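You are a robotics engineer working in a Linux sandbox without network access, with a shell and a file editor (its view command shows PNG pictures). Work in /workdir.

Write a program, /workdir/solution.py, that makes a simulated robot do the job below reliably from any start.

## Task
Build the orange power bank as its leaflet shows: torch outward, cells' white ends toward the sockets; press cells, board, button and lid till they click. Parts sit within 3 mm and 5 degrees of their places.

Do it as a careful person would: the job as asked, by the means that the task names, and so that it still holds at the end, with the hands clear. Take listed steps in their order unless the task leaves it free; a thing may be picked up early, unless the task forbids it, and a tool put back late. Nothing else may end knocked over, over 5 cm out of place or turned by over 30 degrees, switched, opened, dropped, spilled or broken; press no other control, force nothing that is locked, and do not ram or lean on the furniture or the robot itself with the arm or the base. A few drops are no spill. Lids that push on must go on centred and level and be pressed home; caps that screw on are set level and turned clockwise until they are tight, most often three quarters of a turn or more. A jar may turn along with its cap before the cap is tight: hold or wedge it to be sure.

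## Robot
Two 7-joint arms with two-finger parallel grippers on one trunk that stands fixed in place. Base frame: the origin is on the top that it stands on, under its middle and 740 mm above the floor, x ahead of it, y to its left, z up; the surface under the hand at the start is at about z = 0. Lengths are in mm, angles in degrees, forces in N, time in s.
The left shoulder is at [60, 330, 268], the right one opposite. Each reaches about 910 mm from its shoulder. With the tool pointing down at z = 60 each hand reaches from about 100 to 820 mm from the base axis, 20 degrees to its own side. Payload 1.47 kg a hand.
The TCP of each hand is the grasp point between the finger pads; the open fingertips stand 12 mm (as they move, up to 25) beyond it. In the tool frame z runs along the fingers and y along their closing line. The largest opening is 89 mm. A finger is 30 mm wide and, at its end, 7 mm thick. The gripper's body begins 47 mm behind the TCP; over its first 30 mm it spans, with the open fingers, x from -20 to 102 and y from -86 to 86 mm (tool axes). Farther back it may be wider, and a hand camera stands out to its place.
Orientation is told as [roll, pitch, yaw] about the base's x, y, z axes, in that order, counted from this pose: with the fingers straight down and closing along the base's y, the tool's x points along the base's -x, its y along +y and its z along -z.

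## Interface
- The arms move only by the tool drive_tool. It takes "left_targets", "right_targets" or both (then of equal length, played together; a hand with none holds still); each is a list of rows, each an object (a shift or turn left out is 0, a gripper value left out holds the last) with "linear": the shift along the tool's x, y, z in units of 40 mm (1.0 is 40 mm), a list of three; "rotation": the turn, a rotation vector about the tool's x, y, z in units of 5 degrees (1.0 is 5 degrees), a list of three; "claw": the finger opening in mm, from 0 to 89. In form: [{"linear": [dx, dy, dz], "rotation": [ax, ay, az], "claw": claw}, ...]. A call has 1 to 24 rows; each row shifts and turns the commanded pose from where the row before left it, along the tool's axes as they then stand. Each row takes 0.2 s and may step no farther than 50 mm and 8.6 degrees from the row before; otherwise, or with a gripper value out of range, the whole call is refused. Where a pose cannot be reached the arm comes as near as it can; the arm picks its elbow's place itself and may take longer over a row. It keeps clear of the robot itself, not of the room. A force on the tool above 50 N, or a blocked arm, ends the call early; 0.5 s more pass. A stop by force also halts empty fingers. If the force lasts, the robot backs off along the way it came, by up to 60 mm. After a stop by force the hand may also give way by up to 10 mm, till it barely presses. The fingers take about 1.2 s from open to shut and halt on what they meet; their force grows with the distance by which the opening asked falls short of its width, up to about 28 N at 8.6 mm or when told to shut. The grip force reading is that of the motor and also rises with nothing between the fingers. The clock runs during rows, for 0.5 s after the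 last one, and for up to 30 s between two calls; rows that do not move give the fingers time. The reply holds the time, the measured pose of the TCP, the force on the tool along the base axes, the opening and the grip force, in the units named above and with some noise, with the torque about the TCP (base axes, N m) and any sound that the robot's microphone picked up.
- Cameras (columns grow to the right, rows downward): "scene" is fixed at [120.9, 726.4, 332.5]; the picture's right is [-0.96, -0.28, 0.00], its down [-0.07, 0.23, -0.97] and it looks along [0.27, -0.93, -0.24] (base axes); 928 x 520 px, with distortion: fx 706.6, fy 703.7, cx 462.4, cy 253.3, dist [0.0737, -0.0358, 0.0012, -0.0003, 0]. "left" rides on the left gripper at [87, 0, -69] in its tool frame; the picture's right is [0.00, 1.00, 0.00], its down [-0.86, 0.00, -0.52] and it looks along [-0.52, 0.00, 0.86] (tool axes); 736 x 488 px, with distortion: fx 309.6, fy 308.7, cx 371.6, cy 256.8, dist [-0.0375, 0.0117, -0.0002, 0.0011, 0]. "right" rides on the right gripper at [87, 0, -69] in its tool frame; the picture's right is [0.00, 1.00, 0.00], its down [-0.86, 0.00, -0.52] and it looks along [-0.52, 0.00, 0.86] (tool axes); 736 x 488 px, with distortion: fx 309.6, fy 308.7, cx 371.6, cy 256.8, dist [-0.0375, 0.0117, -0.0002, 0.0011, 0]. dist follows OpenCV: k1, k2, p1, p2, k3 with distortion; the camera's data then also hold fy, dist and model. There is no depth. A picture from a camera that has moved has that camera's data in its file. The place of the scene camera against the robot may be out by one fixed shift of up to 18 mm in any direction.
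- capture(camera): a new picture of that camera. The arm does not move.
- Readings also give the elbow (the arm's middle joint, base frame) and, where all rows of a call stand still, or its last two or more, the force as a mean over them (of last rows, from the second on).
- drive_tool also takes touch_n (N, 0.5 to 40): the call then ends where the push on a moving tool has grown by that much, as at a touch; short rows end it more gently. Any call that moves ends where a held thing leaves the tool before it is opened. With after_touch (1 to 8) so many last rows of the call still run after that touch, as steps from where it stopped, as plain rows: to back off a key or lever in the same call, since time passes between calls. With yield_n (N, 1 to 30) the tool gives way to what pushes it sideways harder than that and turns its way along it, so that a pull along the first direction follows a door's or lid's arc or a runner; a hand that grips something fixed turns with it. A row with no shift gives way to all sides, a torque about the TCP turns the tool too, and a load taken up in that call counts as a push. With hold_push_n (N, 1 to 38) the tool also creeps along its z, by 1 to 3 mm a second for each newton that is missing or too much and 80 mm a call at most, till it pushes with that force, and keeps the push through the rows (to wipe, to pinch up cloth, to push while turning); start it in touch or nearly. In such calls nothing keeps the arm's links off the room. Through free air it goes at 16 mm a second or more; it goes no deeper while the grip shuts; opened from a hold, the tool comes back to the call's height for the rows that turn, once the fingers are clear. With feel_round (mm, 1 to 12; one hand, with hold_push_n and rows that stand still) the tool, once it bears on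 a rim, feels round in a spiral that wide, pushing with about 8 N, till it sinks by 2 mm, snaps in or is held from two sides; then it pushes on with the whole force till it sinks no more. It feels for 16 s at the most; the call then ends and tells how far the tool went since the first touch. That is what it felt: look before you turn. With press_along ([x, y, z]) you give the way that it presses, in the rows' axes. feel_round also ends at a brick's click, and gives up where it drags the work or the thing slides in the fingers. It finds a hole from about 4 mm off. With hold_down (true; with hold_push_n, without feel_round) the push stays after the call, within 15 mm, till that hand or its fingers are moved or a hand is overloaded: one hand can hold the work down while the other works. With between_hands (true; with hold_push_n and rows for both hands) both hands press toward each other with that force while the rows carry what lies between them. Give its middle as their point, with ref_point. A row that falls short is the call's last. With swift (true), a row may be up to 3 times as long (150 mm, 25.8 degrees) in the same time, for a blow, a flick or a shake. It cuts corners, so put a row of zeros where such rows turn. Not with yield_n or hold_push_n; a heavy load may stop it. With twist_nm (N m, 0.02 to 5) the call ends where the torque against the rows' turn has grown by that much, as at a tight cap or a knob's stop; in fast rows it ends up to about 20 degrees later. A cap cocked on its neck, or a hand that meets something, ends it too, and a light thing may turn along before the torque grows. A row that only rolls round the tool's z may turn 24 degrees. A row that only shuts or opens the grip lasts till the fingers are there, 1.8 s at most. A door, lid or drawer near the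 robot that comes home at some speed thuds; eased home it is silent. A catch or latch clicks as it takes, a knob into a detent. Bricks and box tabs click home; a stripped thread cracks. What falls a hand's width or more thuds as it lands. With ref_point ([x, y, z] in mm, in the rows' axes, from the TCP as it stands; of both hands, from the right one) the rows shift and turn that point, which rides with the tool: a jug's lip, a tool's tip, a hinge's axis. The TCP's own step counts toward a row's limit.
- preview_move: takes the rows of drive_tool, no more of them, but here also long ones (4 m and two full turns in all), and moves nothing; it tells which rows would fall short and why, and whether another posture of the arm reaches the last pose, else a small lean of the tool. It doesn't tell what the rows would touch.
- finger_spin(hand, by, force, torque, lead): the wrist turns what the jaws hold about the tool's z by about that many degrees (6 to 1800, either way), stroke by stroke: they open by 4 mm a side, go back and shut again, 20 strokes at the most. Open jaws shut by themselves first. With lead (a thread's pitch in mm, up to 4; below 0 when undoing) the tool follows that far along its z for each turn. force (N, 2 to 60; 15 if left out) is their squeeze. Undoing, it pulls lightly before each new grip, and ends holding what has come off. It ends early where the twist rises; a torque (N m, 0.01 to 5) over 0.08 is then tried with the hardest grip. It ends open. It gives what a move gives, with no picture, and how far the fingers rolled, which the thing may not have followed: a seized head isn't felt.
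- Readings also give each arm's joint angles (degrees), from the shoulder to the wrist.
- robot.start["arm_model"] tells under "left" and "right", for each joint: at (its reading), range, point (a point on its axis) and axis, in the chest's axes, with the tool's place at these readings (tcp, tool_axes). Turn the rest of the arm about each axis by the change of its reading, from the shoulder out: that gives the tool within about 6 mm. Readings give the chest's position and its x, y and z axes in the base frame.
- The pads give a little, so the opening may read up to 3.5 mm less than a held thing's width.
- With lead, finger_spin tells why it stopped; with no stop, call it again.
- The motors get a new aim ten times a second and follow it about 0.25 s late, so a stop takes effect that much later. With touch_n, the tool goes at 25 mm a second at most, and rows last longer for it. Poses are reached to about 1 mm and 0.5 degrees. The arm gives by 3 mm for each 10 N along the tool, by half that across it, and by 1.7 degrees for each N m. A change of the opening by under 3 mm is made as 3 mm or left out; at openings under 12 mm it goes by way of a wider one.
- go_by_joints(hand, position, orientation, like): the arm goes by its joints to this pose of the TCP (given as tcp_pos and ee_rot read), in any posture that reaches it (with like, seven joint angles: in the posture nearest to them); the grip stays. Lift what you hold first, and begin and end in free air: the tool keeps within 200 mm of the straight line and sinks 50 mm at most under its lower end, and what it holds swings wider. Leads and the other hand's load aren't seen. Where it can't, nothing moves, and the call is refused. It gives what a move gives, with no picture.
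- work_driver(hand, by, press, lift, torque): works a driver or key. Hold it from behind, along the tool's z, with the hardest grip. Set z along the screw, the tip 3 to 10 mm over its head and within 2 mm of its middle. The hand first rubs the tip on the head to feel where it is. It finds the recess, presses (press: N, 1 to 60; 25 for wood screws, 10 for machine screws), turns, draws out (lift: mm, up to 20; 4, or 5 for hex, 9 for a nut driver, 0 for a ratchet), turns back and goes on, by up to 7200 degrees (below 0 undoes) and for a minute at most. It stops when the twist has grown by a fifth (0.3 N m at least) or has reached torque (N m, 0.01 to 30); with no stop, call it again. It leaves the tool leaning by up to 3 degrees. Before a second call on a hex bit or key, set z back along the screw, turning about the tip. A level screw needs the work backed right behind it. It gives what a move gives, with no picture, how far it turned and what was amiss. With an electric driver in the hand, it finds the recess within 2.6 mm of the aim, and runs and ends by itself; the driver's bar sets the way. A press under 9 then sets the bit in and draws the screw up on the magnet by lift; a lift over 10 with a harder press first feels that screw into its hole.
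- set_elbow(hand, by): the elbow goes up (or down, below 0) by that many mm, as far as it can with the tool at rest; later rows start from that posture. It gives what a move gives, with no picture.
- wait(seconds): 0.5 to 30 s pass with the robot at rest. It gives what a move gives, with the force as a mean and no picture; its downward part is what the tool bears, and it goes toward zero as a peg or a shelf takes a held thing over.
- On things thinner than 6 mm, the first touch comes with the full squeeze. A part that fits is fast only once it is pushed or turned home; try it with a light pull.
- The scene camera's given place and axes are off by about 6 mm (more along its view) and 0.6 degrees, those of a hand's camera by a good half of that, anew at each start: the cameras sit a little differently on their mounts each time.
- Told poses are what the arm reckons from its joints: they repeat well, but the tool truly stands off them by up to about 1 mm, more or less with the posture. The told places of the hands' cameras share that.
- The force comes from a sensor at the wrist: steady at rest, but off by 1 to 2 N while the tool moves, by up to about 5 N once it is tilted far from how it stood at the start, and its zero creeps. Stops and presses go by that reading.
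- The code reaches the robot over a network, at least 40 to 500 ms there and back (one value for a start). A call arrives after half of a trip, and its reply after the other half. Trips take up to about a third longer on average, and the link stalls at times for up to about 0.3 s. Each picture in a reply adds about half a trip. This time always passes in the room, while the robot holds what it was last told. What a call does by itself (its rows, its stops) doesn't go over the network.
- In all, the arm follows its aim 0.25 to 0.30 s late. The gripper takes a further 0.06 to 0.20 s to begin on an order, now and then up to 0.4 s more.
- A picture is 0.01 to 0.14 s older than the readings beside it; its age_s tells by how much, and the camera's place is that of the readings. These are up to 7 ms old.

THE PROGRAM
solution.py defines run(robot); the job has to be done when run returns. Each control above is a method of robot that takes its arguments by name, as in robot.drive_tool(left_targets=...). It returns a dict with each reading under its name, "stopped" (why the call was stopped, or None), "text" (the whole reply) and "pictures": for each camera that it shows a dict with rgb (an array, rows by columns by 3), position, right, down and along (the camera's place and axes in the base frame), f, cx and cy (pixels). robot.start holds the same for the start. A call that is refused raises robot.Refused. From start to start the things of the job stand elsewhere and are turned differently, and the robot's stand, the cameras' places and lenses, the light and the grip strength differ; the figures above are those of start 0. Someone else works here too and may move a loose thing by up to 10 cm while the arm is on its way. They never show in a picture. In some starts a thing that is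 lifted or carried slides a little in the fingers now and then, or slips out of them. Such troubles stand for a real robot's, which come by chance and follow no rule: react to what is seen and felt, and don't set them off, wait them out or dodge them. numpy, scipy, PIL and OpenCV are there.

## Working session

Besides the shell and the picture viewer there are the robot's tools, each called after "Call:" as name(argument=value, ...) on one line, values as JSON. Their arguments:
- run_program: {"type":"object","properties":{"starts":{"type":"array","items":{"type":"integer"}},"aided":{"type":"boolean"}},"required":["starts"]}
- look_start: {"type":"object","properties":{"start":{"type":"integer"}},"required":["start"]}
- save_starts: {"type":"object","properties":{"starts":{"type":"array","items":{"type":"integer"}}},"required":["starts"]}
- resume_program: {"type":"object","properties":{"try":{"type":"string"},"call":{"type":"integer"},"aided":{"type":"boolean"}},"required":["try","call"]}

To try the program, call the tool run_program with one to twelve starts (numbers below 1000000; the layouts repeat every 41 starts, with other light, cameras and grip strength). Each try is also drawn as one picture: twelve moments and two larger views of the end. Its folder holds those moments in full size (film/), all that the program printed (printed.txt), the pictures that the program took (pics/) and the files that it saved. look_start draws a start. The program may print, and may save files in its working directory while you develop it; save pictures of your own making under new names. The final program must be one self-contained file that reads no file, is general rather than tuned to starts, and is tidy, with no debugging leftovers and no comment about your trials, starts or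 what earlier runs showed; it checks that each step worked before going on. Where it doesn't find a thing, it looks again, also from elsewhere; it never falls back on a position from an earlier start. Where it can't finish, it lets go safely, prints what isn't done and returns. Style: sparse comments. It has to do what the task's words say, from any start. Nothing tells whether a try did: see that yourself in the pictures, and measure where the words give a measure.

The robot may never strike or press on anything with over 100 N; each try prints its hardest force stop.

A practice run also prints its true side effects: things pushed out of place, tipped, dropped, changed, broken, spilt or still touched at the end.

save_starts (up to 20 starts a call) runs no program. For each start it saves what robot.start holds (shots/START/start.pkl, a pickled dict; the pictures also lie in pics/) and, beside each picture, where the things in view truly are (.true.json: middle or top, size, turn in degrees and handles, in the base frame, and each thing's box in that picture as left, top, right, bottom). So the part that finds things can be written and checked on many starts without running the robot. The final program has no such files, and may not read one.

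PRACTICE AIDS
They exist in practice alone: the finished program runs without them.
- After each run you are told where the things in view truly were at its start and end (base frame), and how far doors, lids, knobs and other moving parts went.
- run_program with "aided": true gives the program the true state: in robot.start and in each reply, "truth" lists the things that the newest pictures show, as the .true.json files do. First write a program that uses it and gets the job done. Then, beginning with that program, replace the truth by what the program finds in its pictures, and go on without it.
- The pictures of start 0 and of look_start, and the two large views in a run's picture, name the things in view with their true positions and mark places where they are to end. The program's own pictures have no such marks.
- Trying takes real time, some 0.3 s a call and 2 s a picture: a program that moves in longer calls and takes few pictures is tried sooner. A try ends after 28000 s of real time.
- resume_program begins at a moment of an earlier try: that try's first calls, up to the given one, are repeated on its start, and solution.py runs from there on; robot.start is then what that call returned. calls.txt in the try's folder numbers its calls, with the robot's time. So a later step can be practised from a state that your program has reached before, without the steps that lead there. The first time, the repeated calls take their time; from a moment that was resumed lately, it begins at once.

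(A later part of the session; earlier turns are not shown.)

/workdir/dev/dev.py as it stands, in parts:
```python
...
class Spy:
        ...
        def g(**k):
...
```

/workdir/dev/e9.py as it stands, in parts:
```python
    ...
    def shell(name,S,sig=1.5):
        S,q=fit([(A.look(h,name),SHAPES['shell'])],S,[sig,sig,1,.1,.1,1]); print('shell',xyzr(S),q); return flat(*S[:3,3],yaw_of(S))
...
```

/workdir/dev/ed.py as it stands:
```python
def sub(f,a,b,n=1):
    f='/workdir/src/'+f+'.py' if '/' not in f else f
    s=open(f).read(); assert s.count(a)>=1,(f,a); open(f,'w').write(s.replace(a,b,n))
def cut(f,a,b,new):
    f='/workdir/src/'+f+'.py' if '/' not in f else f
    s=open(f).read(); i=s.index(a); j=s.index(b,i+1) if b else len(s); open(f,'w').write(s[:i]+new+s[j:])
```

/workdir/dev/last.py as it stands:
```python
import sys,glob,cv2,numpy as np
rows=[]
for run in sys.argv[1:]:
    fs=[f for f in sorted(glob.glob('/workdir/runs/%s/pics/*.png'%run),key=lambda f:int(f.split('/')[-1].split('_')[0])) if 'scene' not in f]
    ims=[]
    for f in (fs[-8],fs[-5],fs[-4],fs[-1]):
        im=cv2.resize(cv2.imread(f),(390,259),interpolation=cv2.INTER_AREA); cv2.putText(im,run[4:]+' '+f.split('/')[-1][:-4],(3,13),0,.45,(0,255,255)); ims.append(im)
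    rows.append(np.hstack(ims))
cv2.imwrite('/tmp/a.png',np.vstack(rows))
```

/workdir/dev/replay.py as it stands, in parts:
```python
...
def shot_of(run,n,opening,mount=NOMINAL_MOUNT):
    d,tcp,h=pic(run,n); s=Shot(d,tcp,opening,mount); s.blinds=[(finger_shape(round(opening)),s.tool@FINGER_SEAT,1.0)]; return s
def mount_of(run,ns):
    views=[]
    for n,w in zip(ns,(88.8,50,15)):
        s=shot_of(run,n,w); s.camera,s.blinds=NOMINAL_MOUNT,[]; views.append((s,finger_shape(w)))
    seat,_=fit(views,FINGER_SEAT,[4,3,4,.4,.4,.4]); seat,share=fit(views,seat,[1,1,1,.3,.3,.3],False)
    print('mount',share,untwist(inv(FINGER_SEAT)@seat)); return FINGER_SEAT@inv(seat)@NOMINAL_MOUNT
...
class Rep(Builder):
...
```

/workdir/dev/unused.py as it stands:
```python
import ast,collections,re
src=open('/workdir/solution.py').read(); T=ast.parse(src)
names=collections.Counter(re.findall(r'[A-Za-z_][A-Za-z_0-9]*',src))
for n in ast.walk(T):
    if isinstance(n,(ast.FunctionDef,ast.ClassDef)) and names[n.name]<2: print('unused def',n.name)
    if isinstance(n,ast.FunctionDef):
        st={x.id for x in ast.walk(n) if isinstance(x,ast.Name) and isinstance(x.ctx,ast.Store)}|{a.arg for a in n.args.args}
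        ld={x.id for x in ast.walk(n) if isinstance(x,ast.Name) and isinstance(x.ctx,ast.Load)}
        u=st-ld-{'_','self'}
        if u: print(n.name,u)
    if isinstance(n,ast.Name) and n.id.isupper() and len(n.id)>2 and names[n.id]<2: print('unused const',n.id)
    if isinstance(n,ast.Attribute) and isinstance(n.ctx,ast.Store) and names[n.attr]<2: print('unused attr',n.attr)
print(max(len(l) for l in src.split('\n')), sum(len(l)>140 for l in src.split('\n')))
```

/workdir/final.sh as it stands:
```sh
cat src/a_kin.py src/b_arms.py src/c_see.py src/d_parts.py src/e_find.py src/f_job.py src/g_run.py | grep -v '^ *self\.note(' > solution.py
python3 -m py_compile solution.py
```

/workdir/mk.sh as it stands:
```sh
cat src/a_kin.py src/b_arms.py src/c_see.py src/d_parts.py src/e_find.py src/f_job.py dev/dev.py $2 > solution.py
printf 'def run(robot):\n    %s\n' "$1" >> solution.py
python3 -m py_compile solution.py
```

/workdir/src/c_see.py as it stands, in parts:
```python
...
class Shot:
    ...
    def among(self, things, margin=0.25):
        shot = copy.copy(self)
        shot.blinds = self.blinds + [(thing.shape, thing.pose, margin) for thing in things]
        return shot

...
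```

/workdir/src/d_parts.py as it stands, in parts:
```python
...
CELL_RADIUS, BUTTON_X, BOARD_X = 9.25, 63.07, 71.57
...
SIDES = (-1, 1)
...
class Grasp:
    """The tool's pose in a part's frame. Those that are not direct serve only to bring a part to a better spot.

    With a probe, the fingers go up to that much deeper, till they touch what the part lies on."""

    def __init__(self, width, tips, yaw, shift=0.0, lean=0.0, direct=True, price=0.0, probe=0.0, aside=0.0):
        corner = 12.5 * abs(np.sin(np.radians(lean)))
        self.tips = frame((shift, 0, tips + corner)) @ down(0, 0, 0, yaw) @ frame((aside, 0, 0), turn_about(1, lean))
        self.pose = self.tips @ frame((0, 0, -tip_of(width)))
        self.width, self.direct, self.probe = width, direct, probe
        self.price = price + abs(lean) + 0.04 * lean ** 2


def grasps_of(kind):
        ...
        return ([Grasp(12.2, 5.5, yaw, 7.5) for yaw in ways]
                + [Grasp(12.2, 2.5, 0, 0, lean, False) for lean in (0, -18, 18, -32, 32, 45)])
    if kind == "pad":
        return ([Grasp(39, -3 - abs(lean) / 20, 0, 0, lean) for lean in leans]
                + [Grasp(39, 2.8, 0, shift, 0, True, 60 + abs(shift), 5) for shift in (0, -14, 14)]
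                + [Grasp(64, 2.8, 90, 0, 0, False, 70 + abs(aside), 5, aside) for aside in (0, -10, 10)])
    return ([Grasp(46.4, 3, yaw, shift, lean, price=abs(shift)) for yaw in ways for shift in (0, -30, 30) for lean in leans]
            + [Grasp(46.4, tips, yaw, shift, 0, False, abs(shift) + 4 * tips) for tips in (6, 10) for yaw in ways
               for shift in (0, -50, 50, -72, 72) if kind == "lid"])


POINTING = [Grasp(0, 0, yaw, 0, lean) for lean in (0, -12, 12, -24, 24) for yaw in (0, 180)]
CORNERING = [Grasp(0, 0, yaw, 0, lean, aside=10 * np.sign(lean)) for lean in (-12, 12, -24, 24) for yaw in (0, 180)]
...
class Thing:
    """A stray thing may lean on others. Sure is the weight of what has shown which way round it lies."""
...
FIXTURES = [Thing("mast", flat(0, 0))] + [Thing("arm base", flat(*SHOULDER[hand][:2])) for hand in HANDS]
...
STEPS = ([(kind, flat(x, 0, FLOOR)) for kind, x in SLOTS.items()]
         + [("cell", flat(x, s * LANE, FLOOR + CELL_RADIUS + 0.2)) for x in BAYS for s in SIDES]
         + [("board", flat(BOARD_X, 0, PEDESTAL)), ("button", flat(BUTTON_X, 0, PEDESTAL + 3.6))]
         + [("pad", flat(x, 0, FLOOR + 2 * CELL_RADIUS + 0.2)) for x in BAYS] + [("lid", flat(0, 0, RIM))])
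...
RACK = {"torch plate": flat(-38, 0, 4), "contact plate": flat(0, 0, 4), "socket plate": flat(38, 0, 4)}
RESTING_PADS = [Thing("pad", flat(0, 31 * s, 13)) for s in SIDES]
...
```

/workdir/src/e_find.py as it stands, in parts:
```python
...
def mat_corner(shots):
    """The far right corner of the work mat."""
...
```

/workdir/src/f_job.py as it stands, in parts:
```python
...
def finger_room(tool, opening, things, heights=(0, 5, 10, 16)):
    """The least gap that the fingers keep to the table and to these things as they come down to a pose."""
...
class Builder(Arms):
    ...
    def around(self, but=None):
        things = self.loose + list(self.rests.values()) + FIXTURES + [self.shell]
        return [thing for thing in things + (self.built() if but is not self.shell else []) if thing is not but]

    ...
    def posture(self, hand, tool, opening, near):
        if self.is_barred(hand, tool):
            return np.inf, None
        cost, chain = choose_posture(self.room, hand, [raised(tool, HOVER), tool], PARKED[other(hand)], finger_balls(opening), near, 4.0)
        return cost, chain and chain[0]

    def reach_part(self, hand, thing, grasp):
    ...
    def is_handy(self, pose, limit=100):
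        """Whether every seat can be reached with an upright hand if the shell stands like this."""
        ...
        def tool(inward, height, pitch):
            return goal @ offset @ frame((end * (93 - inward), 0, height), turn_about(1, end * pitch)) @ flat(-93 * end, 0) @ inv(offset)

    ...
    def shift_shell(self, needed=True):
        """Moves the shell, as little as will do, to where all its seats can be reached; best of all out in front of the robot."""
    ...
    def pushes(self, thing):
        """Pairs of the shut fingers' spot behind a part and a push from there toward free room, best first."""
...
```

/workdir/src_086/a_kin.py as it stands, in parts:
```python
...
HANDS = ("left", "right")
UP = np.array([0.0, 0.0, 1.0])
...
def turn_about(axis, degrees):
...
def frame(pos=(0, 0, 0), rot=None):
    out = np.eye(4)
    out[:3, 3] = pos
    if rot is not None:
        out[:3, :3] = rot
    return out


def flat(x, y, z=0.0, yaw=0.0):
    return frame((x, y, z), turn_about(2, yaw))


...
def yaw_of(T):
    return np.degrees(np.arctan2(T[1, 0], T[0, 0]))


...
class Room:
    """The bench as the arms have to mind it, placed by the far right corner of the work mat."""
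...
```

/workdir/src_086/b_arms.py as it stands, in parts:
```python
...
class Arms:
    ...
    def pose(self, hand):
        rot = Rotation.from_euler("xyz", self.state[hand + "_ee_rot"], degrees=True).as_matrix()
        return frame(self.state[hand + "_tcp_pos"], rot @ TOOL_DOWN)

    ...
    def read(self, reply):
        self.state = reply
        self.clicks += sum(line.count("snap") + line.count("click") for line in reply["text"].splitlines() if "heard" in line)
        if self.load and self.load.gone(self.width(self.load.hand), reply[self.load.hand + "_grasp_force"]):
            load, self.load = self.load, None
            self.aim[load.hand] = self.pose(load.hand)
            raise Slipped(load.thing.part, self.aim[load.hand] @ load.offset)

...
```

```bash
cd /workdir; cmp solution.py runs/088_start39/solution.py && echo same; tail -42 runs/088_start39/calls.txt; python3 dev/last.py 088_start35 088_start36 088_start37 088_start38 088_start40; cp /tmp/a.png /tmp/a1.png; python3 dev/last.py 088_start301 088_start302 088_start303 088_start304 087_start296; cp /tmp/a.png /tmp/a2.png; cp -r src src_088; cat src/b_arms.py
```

```text
same
150 264.7 s drive_tool
151 266.4 s drive_tool
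152 268.2 s drive_tool
153 269.5 s drive_tool
154 271.5 s drive_tool
155 272.9 s wait
156 273.4 s capture
157 284.7 s go_by_joints
158 286.8 s go_by_joints
159 287.2 s preview_move
160 288.6 s go_by_joints
161 290.1 s wait
162 290.4 s capture
163 292.8 s go_by_joints
164 294.2 s wait
165 294.6 s capture
166 296.2 s drive_tool
167 299.0 s drive_tool
168 300.9 s drive_tool
169 303.7 s drive_tool
170 305.1 s drive_tool
171 309.3 s go_by_joints
172 311.9 s go_by_joints
173 312.3 s preview_move
174 313.4 s drive_tool
175 314.7 s wait
176 315.1 s capture
177 316.9 s drive_tool
178 318.3 s wait
179 318.8 s capture
180 321.2 s drive_tool
181 322.5 s drive_tool
182 324.1 s drive_tool
183 326.2 s drive_tool
184 327.9 s drive_tool
185 329.7 s drive_tool
186 331.1 s drive_tool
187 333.3 s drive_tool
188 334.6 s wait
189 335.1 s capture
190 338.8 s go_by_joints
191 342.1 s go_by_joints


# ---------------------------------------------------------------- moving

def other(hand):
    return HANDS[hand == "left"]


class Arms:
    """Moves one hand at a time and keeps the newest readings."""

    def __init__(self, robot):
        self.robot, self.room = robot, None
        self.state = robot.start
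        self.rng = np.random.default_rng(0)
        self.aim = {hand: self.pose(hand) for hand in HANDS}
        self.trail = {hand: collections.deque(maxlen=40) for hand in HANDS}
        self.load = None
        self.clicks = 0

    def pose(self, hand):
        rot = Rotation.from_euler("xyz", self.state[hand + "_ee_rot"], degrees=True).as_matrix()
        return frame(self.state[hand + "_tcp_pos"], rot @ TOOL_DOWN)

    def joints(self, hand):
        return np.array(self.state[hand + "_joint angles"], float)

    def width(self, hand):
        return self.state[hand + "_width"]

    def force(self, hand):
        return np.array(self.state[hand + "_ft_force"], float)

    def bulk(self, hand):
        return finger_balls(self.width(hand)) + (self.load.balls() if self.load and self.load.hand == hand else [])

    def read(self, reply):
        self.state = reply
        self.clicks += sum(line.count("snap") + line.count("click") for line in reply["text"].splitlines() if "heard" in line)
        if self.load and self.load.gone(self.width(self.load.hand), reply[self.load.hand + "_grasp_force"]):
            load, self.load = self.load, None
            self.aim[load.hand] = self.pose(load.hand)
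            raise Slipped(load.thing.part, self.aim[load.hand] @ load.offset)

    def drive(self, hand, rows, **options):
        """Plays rows; returns why they were stopped, if they were."""
        for i in range(0, len(rows), 24):
            self.read(self.robot.drive_tool(**{hand + "_targets": rows[i:i + 24]}, **options))
            if self.state["stopped"]:
                self.aim[hand] = self.pose(hand)
                break
            for row in rows[i:i + 24]:
                self.aim[hand] = self.aim[hand] @ twist(np.r_[40 * np.array(row.get("linear", (0, 0, 0))),
                                                              5 * np.array(row.get("rotation", (0, 0, 0)))])
        return self.state["stopped"]

    def rows(self, start, goal, stride):
        shift = goal[:3, 3] - start[:3, 3]
        turn = untwist(inv(start) @ goal)[3:]
        count = max(1, int(np.ceil(max(norm(shift) / stride, norm(turn) / 6))))
        axes = [start[:3, :3] @ twist(np.r_[0, 0, 0, turn * i / count])[:3, :3] for i in range(count)]
        return [{"linear": (shift @ R / count / 40).tolist(), "rotation": (turn / count / 5).tolist()} for R in axes]

    def line(self, hand, goal, stride=15.0, rest=0, **options):
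        start = self.aim[hand]
        stopped = self.drive(hand, self.rows(start, goal, stride) + [{}] * rest, **options)
        if stopped and "row's line" in self.state["text"]:
            way = unit(goal[:3, 3] - start[:3, 3])
            self.aim[hand] = frame(way * (way @ (self.pose(hand) - start)[:3, 3])) @ start
        return stopped

    def open_line(self, hand, *goals):
        """Whether the arm can go straight to these poses in turn, clear of the room and of the robot."""
        Q, rows = self.joints(hand), []
        for start, goal in zip((self.aim[hand],) + goals, goals):
            step = untwist(inv(start) @ goal)
            for part in (0.34, 0.67, 1.0):
                Q, ok = follow(hand, Q, start @ twist(part * step))
                if not ok[0] or self.room.clearance(hand, Q, self.joints(other(hand)), self.bulk(hand))[0] < 2:
                    return False
            rows += self.rows(start, goal, 15.0)
        return "short" not in self.robot.preview_move(**{hand + "_targets": rows[:24]})["text"]

    def stray(self, hand, goal):
        """How far the tool stands beside a goal, along the tool's x and y."""
        return (((self.pose(hand) - goal)[:3, 3] * [1, 1, 0]) @ goal[:3, :3])[:2]

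    def rise(self, hand):
        """Lifts a low hand straight up into free air."""
        lack = 45 - lowest(hand, self.joints(hand), self.bulk(hand))[0]
        if lack > 12:
            self.line(hand, raised(self.aim[hand], lack), 6)

    def claw(self, hand, opening):
        if abs(self.width(hand) - opening) > 1.5:
            self.drive(hand, [{"claw": float(opening)}, {}, {}])

    def off(self, hand, q):
        """How far the forearm and the hand stand from where these joint angles would put them."""
        centres, _, links = body(hand, [self.joints(hand), q])
        return norm(centres[0] - centres[1])[links > 2].max()

    def travel(self, hand, goal):
        """Goes to a set of joint angles through free air."""
        barred, trail = [], self.trail[hand]
        for _ in range(6):
            if self.off(hand, goal) < 4:
                return
            way = find_way(self.room, hand, self.joints(hand), goal, self.joints(other(hand)), self.bulk(hand), self.rng, trail, barred)
            if not way:
                break
            for q in way:
                if all(norm((q - known) * JOINT_WEIGHT) > 3 for known in trail):
                    trail.append(q)
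            for a, b in zip(way, way[1:]):
                if not all(self.by_joints(hand, q) for q in in_stretches(hand, a, b)):
                    barred.append((a, b))
                    break
            else:
                return
        raise Barred("no clear way for the %s arm" % hand)

    def glide(self, hand, goal):
        """Goes to a nearby pose by the joints, since rows may swing the elbow. Tells whether it could."""
        Q, ok = follow(hand, self.joints(hand), goal)
        way = np.linspace(self.joints(hand), Q[0], 7)
        heights = lowest(hand, way, self.bulk(hand))
        return (ok[0] and Q[0, 3] > 20 and heights.min() > heights[0] - 6
                and self.room.clearance(hand, way[1:], self.joints(other(hand)), self.bulk(hand)).min() > 2
                and self.by_joints(hand, Q[0], 0))

    def by_joints(self, hand, q, splits=3):
        T = tool_at(hand, q)
        angles = Rotation.from_matrix(T[:3, :3] @ TOOL_DOWN).as_euler("xyz", degrees=True)
        try:
            self.read(self.robot.go_by_joints(hand=hand, position=T[:3, 3].tolist(), orientation=angles.tolist(), like=q.tolist()))
        except self.robot.Refused:
            return splits > 0 and all(self.by_joints(hand, p, splits - 1) for p in ((self.joints(hand) + q) / 2, q))
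        self.aim[hand] = self.pose(hand) if self.state["stopped"] else T
        return not self.state["stopped"] and (np.abs(self.joints(hand) - q).max() < 15 or self.off(hand, q) < 15)
```

View /tmp/a1.png

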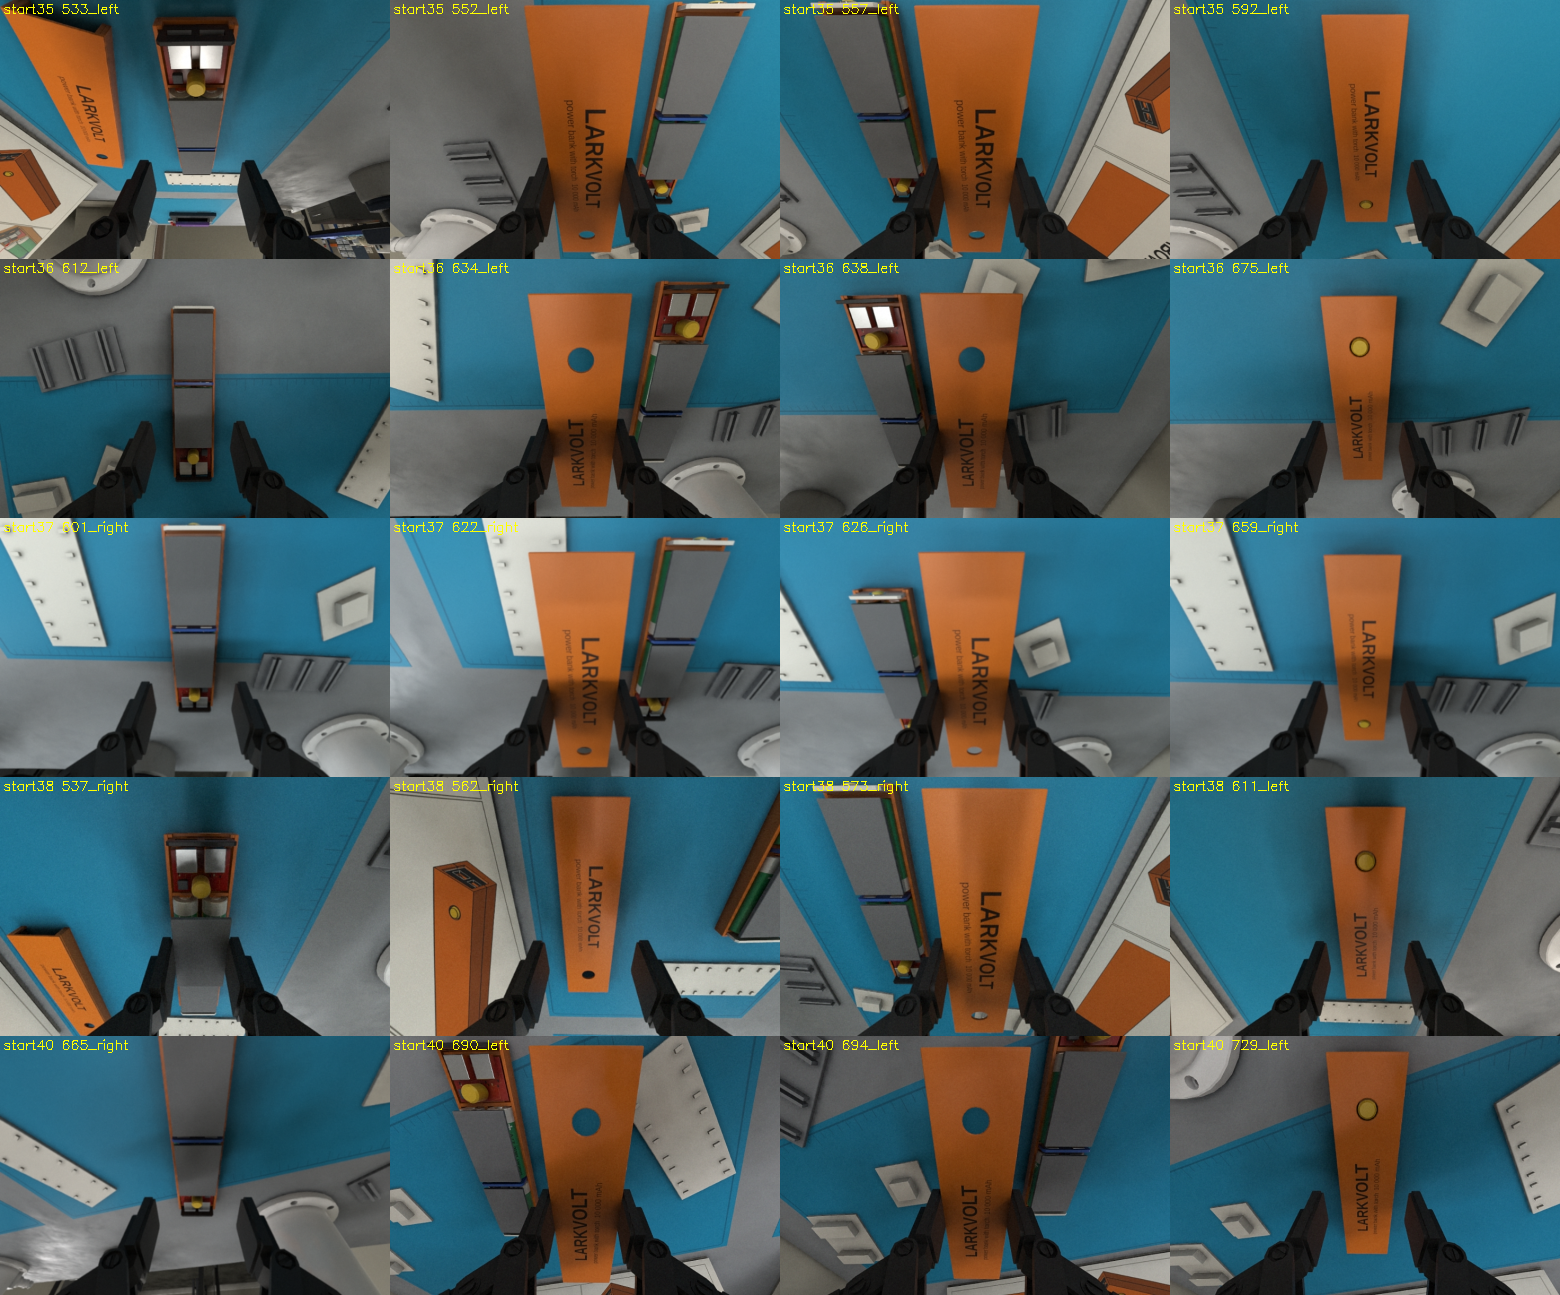

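View /tmp/a2.png

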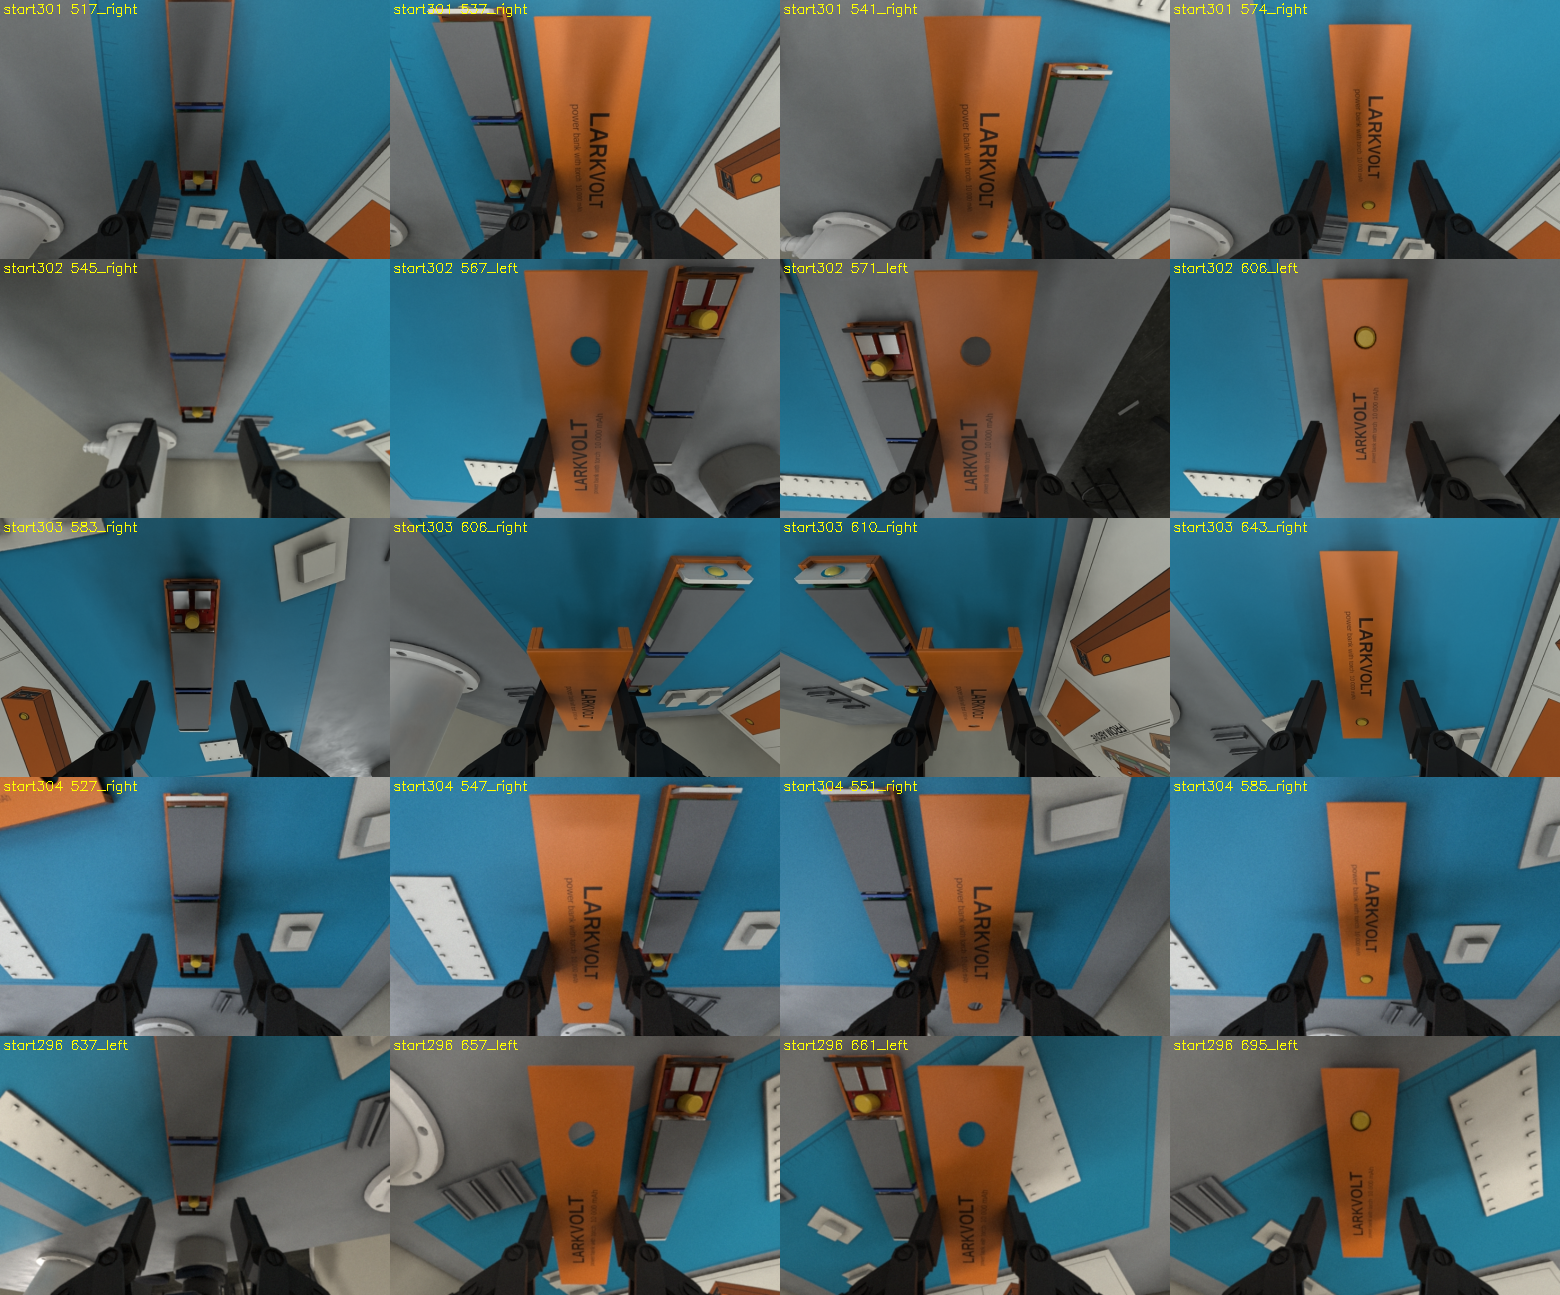

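View /workdir/runs/088_start39/film.png

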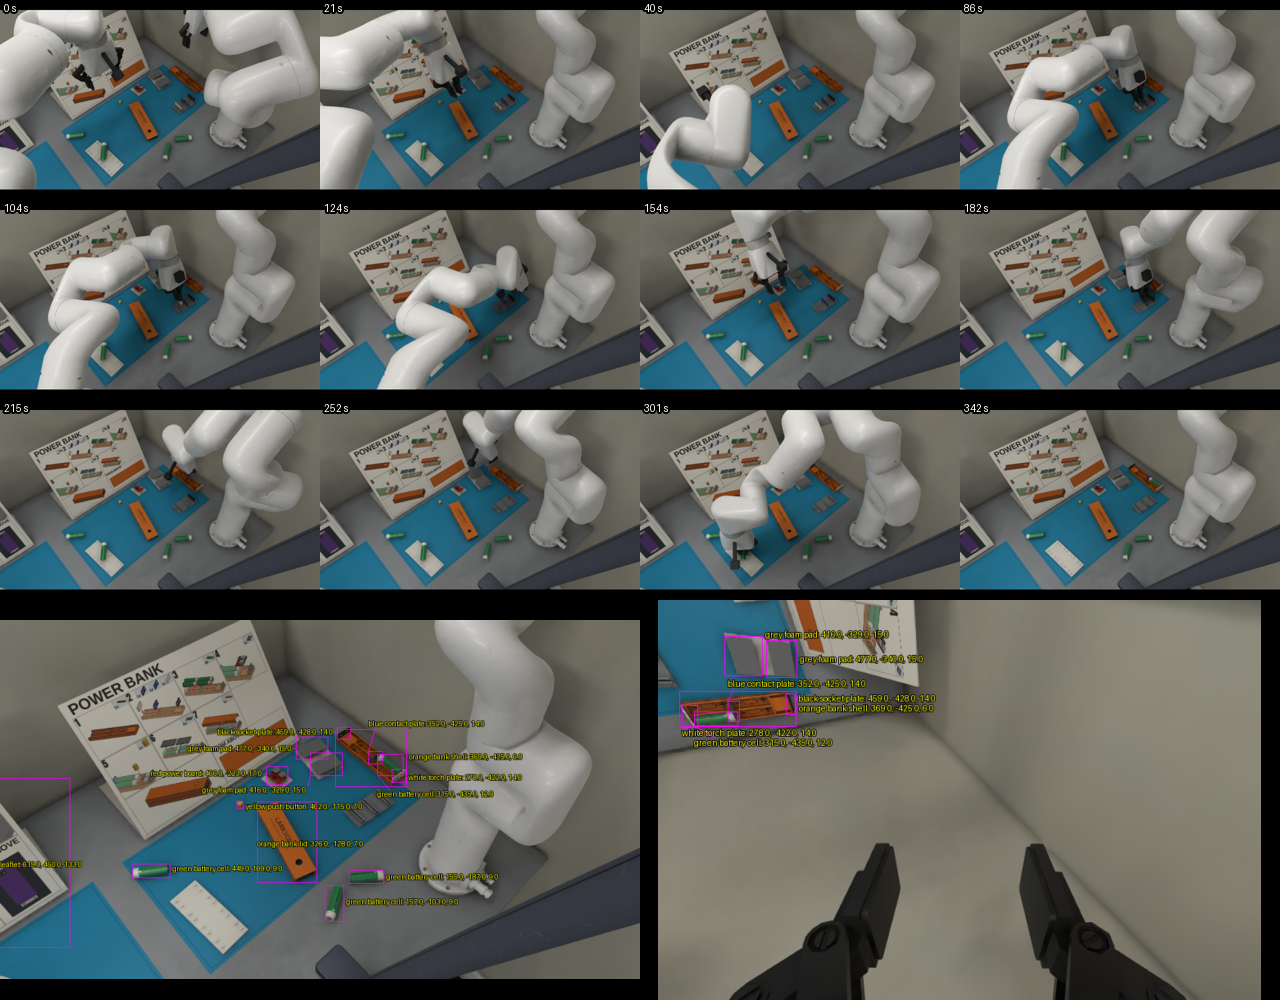

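```bash
cd /workdir; sh mk.sh 'attempt(Dev(robot))'; cat > /tmp/r9.py <<'E'
exec(open('/workdir/dev/replay.py').read())
del Thing.among
run='088_start39'
ns=sorted(int(f.split('/')[-1].split('_')[0]) for f in glob.glob('/workdir/runs/%s/pics/*.png'%run)); ns=[n for n in ns if n>4]
M={'left':mount_of(run,ns[:3])}
shots=[shot_of(run,n,0,M['left']).among(FIXTURES,2.) for n in ns[3:6]]
B=Rep(); B.mount=M; c=np.array(mat_corner(shots))-[5,0]; B.room=Room(c); print(c,B.room.wall)
for n in ns[-3:]:
    s=shot_of(run,n,30); print(n,s.tool[:3,3],s.tool[:3,2],s.tool[:3,1])
for x,y in ((365,-423),(365,-425),(369,-425),(369,-427)):
    B.shell=Thing('shell',flat(x,y,0,-2))
    print(x,y,'handy',B.is_handy(B.shell.pose),B.is_handy(B.shell.pose,45))
    spot=B.shell.pose@STEPS[3][1]@frame((0,0,CELL_RADIUS))
    for name,turn in (('up',np.eye(4)),('r8',frame(rot=turn_about(0,8))),('r-8',frame(rot=turn_about(0,-8))),('y90',flat(0,0,0,90))):
        print('  ',name,[round(float(min(B.posture(h,spot@turn@g.pose,0,None)[0] for h in HANDS)),0) for g in POINTING[:4]])
E
timeout 100 python3 /tmp/r9.py; sh final.sh; grep -n "def choose_posture" -A32 src/a_kin.py
```

```text
mount 0.9527390270962978 [-3.6  2.   4.  -0.3 -0.1  0.1]
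[ 503. -415.] -488.0
207 [ 315.  -426.8   77.2] [-0.  -0.3 -1. ] [ 0.   1.  -0.3]
211 [ 313.7 -427.3   59.2] [-0.  -0.3 -1. ] [ 0.   1.  -0.3]
222 [ 314.2 -427.7   82. ] [-0.  -0.3 -1. ] [ 0.   1.  -0.3]
365 -423 handy False False
   up [inf, inf, inf, inf]
   r8 [inf, inf, inf, inf]
   r-8 [inf, inf, inf, inf]
   y90 [inf, inf, inf, 57.0]
365 -425 handy False False
   up [inf, inf, inf, inf]
   r8 [inf, inf, inf, inf]
   r-8 [inf, inf, inf, inf]
   y90 [inf, inf, inf, 63.0]
369 -425 handy False False
   up [inf, inf, inf, inf]
   r8 [inf, inf, inf, inf]
   r-8 [inf, inf, inf, inf]
   y90 [inf, inf, inf, 61.0]
369 -427 handy False False
   up [inf, inf, inf, inf]
   r8 [inf, inf, inf, inf]
   r-8 [inf, inf, inf, inf]
   y90 [inf, inf, inf, 68.0]
274:def choose_posture(room, hand, poses, other_q, extra=(), near=None, step=2.0):
275-    """Best (cost, joint sets) for a chain of poses, the later ones reached by straight rows."""
276-    Q = postures(hand, poses[0], step)
277-    if not len(Q):
278-        return np.inf, None
279-    chain, cost, alive = [], np.zeros(len(Q)), np.ones(len(Q), bool)
280-    if near is not None:
281-        cost += 0.12 * norm((Q - near) * JOINT_WEIGHT)
282-    for T in poses:
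283-        if chain:
284-            Q, alive = follow(hand, Q, T)
285-        gap = room.clearance(hand, Q, other_q, extra)
286-        cost = cost + (strain(Q) + 0.06 * np.clip(45 - gap, 0, None) ** 2) / len(poses)
287-        alive &= (gap > 5) & (Q[:, 3] > 39)
288-        if not alive.any():
289-            return np.inf, None
290-        chain, cost, Q = [c[alive] for c in chain + [Q]], cost[alive], Q[alive]
291-    best = np.argmin(cost)
292-    return cost[best], [c[best] for c in chain]
293-
294-
295-def lowest(hand, Q, extra):
296-    centres, radii, links = body(hand, Q, extra)
297-    return (centres[..., 2] - radii)[:, links == 7].min(1)
298-
299-
300-def shortest_way(nodes, surcharge):
301-    """The cheapest chain from the first node to the second; a stretch is priced only when its turn comes."""
302-    N = np.array(nodes)
303-    length = norm((N[:, None] - N) * JOINT_WEIGHT) + 12
304-    done, heap, checks = {}, [(0.0, 0.0, 0, None, True)], 0
305-    while heap and 1 not in done and checks < 1500:
306-        _, cost, i, parent, checked = heapq.heappop(heap)
```

```bash
cd /workdir; sh mk.sh 'attempt(Dev(robot))'; cat > /tmp/r10.py <<'E'
exec(open('/workdir/dev/replay.py').read())
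del Thing.among
B=Rep(); B.room=Room(np.array([503.,-415]))
B.shell=Thing('shell',flat(365,-425,0,-2))
r=Thing('plate rest',flat(268,-317,0,-94)); pr=Thing('pad rest',flat(446,-334,0,-100))
B.rests={'plate rest':r,'pad rest':pr,'board rest':Thing('board rest',flat(466,-223,0,-87)),'cell rest':Thing('cell rest',flat(305,45,0,-90))}
B.loose=[Thing(k,r.pose@p) for k,p in RACK.items()]+[Thing('pad',pr.pose@p.pose) for p in RESTING_PADS]+[Thing('cell',flat(x,y,CELL_RADIUS,a)) for x,y,a in ((155,-187,-126),(316,70,-40),(449,109,56),(157,-103,120))]+[Thing('board',flat(466,-223,13,-87)),Thing('button',flat(462,-115)),Thing('lid',flat(326,-128,0,164))]
th=B.shell
def fits(tool, push):
    way = [frame(part * push + UP) @ tool for part in (0, 0.5, 1)]
    return (all(finger_room(T, 0, B.around(th)) > 1 for T in way) and finger_room(way[0], 0, [th]) > 1
                and min(finger_room(T, 0, [th], (0,)) for T in way) < 0)
for start,push in B.pushes(th):
    ok=[(i,round(min(B.posture(h,start@g.pose,0,None)[0] for h in HANDS),0)) for i,g in enumerate(POINTING+CORNERING) if fits(start@g.pose,push)] if push[1]>10 else '-'
    print(push,start[:3,3],ok,flush=True)
for y in (-425,-415,-410,-403):
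    th.pose=flat(365,y,0,-2)
    print(y,B.is_handy(th.pose),[round(min(B.reach_part(h,th,g).cost for h in HANDS),0) for g in grasps_of('shell')[::5]],
      [[round(min(B.posture(h,th.pose@frame((0,0,5.5),turn_about(0,a))@frame((0,0,-5.5))@g.pose,52,None)[0] for h in HANDS),0) for g in grasps_of('shell')[::15]] for a in (-8,-12)],flush=True)
E
timeout 150 python3 /tmp/r10.py; sh final.sh; grep -n "class Room" -A45 src/a_kin.py; grep -n "^BALLS" -B3 -A16 src/a_kin.py
```

```text
-425 False [inf, inf, inf, inf, inf, inf] [[np.float64(108.0), np.float64(108.0)], [np.float64(84.0), np.float64(84.0)]]
-415 False [inf, inf, inf, inf, inf, inf] [[np.float64(68.0), np.float64(68.0)], [np.float64(50.0), np.float64(50.0)]]
-410 False [np.float64(120.0), np.float64(112.0), np.float64(124.0), np.float64(118.0), np.float64(109.0), np.float64(122.0)] [[np.float64(52.0), np.float64(52.0)], [np.float64(38.0), np.float64(38.0)]]
-403 False [np.float64(91.0), np.float64(84.0), np.float64(90.0), np.float64(89.0), np.float64(81.0), np.float64(87.0)] [[np.float64(34.0), np.float64(34.0)], [np.float64(24.0), np.float64(24.0)]]
233:class Room:
234-    """The bench as the arms have to mind it, placed by the far right corner of the work mat."""
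235-
236-    MAST = np.array([(0, 0, z, 20 + z / 60) for z in range(120, 900, 30)] + [(0, 0, 25, 52), (0, 0, 62, 42), (0, 0, 900, 100)]
237-                    + [(x, y, 97, 15) for x in range(-100, 60, 26) for y in (-13, 13)], float)
238-
239-    def __init__(self, corner):
240-        self.front, self.mat_right = corner
241-        self.wall = self.mat_right - 73
242-        self.left = self.mat_right + 800
243-
244-    def clearance(self, hand, Q, other_q, extra=()):
245-        P, radii, links = body(hand, Q, extra)
246-        x, y, z = P[..., 0], P[..., 1], P[..., 2]
247-        leaflet = np.maximum(0.87 * (self.front + 14 - x) + 0.49 * z, z - 268)
248-        neighbours = np.maximum(self.left - y, z - 55)
249-        room = np.minimum.reduce([y - self.wall, leaflet, self.front + 230 - x, neighbours]) - radii - 14 * (links < 7)
250-        arm = (links > 1) & (np.arange(len(links)) < len(BALLS))
251-        worst = np.minimum(room[:, links > 1].min(1), (z - radii - 12 * (links < 7))[:, arm].min(1) - 10)
252-        other = HANDS[hand == "left"]
253-        fixed, fixed_radii = self.MAST[:, :3], self.MAST[:, 3]
254-        if other_q is not None:
255-            O, other_radii, _ = body(other, other_q, finger_balls(89))
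256-            fixed, fixed_radii = np.vstack([fixed, O[0]]), np.r_[fixed_radii, other_radii]
257-        moving = links > 1
258-        radii = radii + 7 * (links < 7) * moving
259-        worst = np.minimum(worst, gaps(P[:, moving], radii[moving], fixed, fixed_radii).min((1, 2)) - 2)
260-        near, far = links < 3, links > 4
261-        worst = np.minimum(worst, gaps(P[:, far], radii[far], P[:, near], radii[near]).min((1, 2)) - 3)
262-        near, far = (links == 3) | (links == 4), links == 7
263-        return np.minimum(worst, gaps(P[:, far], radii[far], P[:, near], radii[near]).min((1, 2)) + 7)
264-
265-
266-def strain(Q):
267-    """How awkward postures are: near limits, near singular, wrist turned over, elbow low or shoulder turned backward."""
268-    edge = np.minimum(Q - LIMITS[:, 0], LIMITS[:, 1] - Q)
269-    return (2 * np.clip(14 - edge, 0, None).sum(-1) + 2 * np.clip(30 - np.abs(Q[..., 5]), 0, None)
270-            + 2 * np.clip(45 - Q[..., 3], 0, None) + 0.25 * np.abs(Q[..., 4]) + 0.05 * np.abs(Q[..., 2])
271-            + 0.5 * np.clip(np.abs(Q[..., 1]) - 60, 0, None) + np.clip(-90 - Q[..., 0], 0, None))
272-
273-
274-def choose_posture(room, hand, poses, other_q, extra=(), near=None, step=2.0):
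275-    """Best (cost, joint sets) for a chain of poses, the later ones reached by straight rows."""
276-    Q = postures(hand, poses[0], step)
277-    if not len(Q):
278-        return np.inf, None
138-    return np.array(rows)
139-
140-
141:BALLS = _balls()
142-
143-
144-def forward(hand, q):
145-    """Each link's rotation and origin; the last are the tool's."""
146-    a = np.asarray(q, float) * SIGNS[hand]
147-    rots = [np.broadcast_to(np.eye(3), a.shape[:-1] + (3, 3))]
148-    for i in range(7):
149-        rots.append(rots[-1] @ turn_about(1 if i % 2 else 2, a[..., i]))
150-    rots[7] = rots[7] @ FLANGE
151-    shoulder = np.broadcast_to(SHOULDER[hand], a.shape[:-1] + (3,))
152-    elbow = shoulder + rots[3] @ UPPER
153-    wrist = elbow + rots[4] @ FORE
154-    return rots, [shoulder] * 4 + [elbow, wrist, wrist, wrist + rots[6] @ WRIST]
155-
156-
157-def tool_at(hand, q):
```

```bash
cd /workdir; cat > /tmp/e3.py <<'E'
exec(open('/workdir/dev/ed.py').read())
sub('d_parts','''    With a probe, the fingers go up to that much deeper, till they touch what the part lies on."""''',
'''    With a probe, the fingers go up to that much deeper, till they touch what the part lies on.
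    A roll about the part's length keeps the gripper's body off a wall."""''')
sub('d_parts','''probe=0.0, aside=0.0):''','''probe=0.0, aside=0.0, roll=0.0):''')
sub('d_parts','''        self.tips = frame((shift, 0, tips + corner)) @ down''','''        self.tips = frame((shift, 0, tips + corner), turn_about(0, roll)) @ down''')
sub('d_parts','''               for shift in (0, -50, 50, -72, 72) if kind == "lid"])''',
'''               for shift in (0, -50, 50, -72, 72) if kind == "lid"]
            + [Grasp(46.4, 6.5, yaw, shift, 0, kind == "shell", 150 + abs(shift), 4.5, roll=8 * side)
               for yaw in ways for shift in (0, -30, 30) for side in SIDES])''')
E
python3 /tmp/e3.py; sh mk.sh 'attempt(Dev(robot))'; sed -i '/^def fits/,$d' /tmp/r10.py; cat >> /tmp/r10.py <<'E'
import time
B.take=lambda p:print('take',p.hand,p.cost,p.grasp.tips[:3,3],p.grasp.pose[:3,2],p.pick.opening,p.put.lift)
B.set_down=lambda p:print('put',p.pose[:3,3],yaw_of(p.pose))
t=time.time(); print(B.shift_shell(),time.time()-t)
E
timeout 200 python3 /tmp/r10.py; sh final.sh; python3 dev/unused.py
```

```text
plan shell to 305 -205 -17 right 347.2231116311248
take right 347.2231116311248 [0.  0.  6.5] [ 0.  -0.1 -1. ] 53.4 0.0
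put [ 305. -205.    0.] -17.000000000000004
True 1.558396816253662
unused def run
150 11
```

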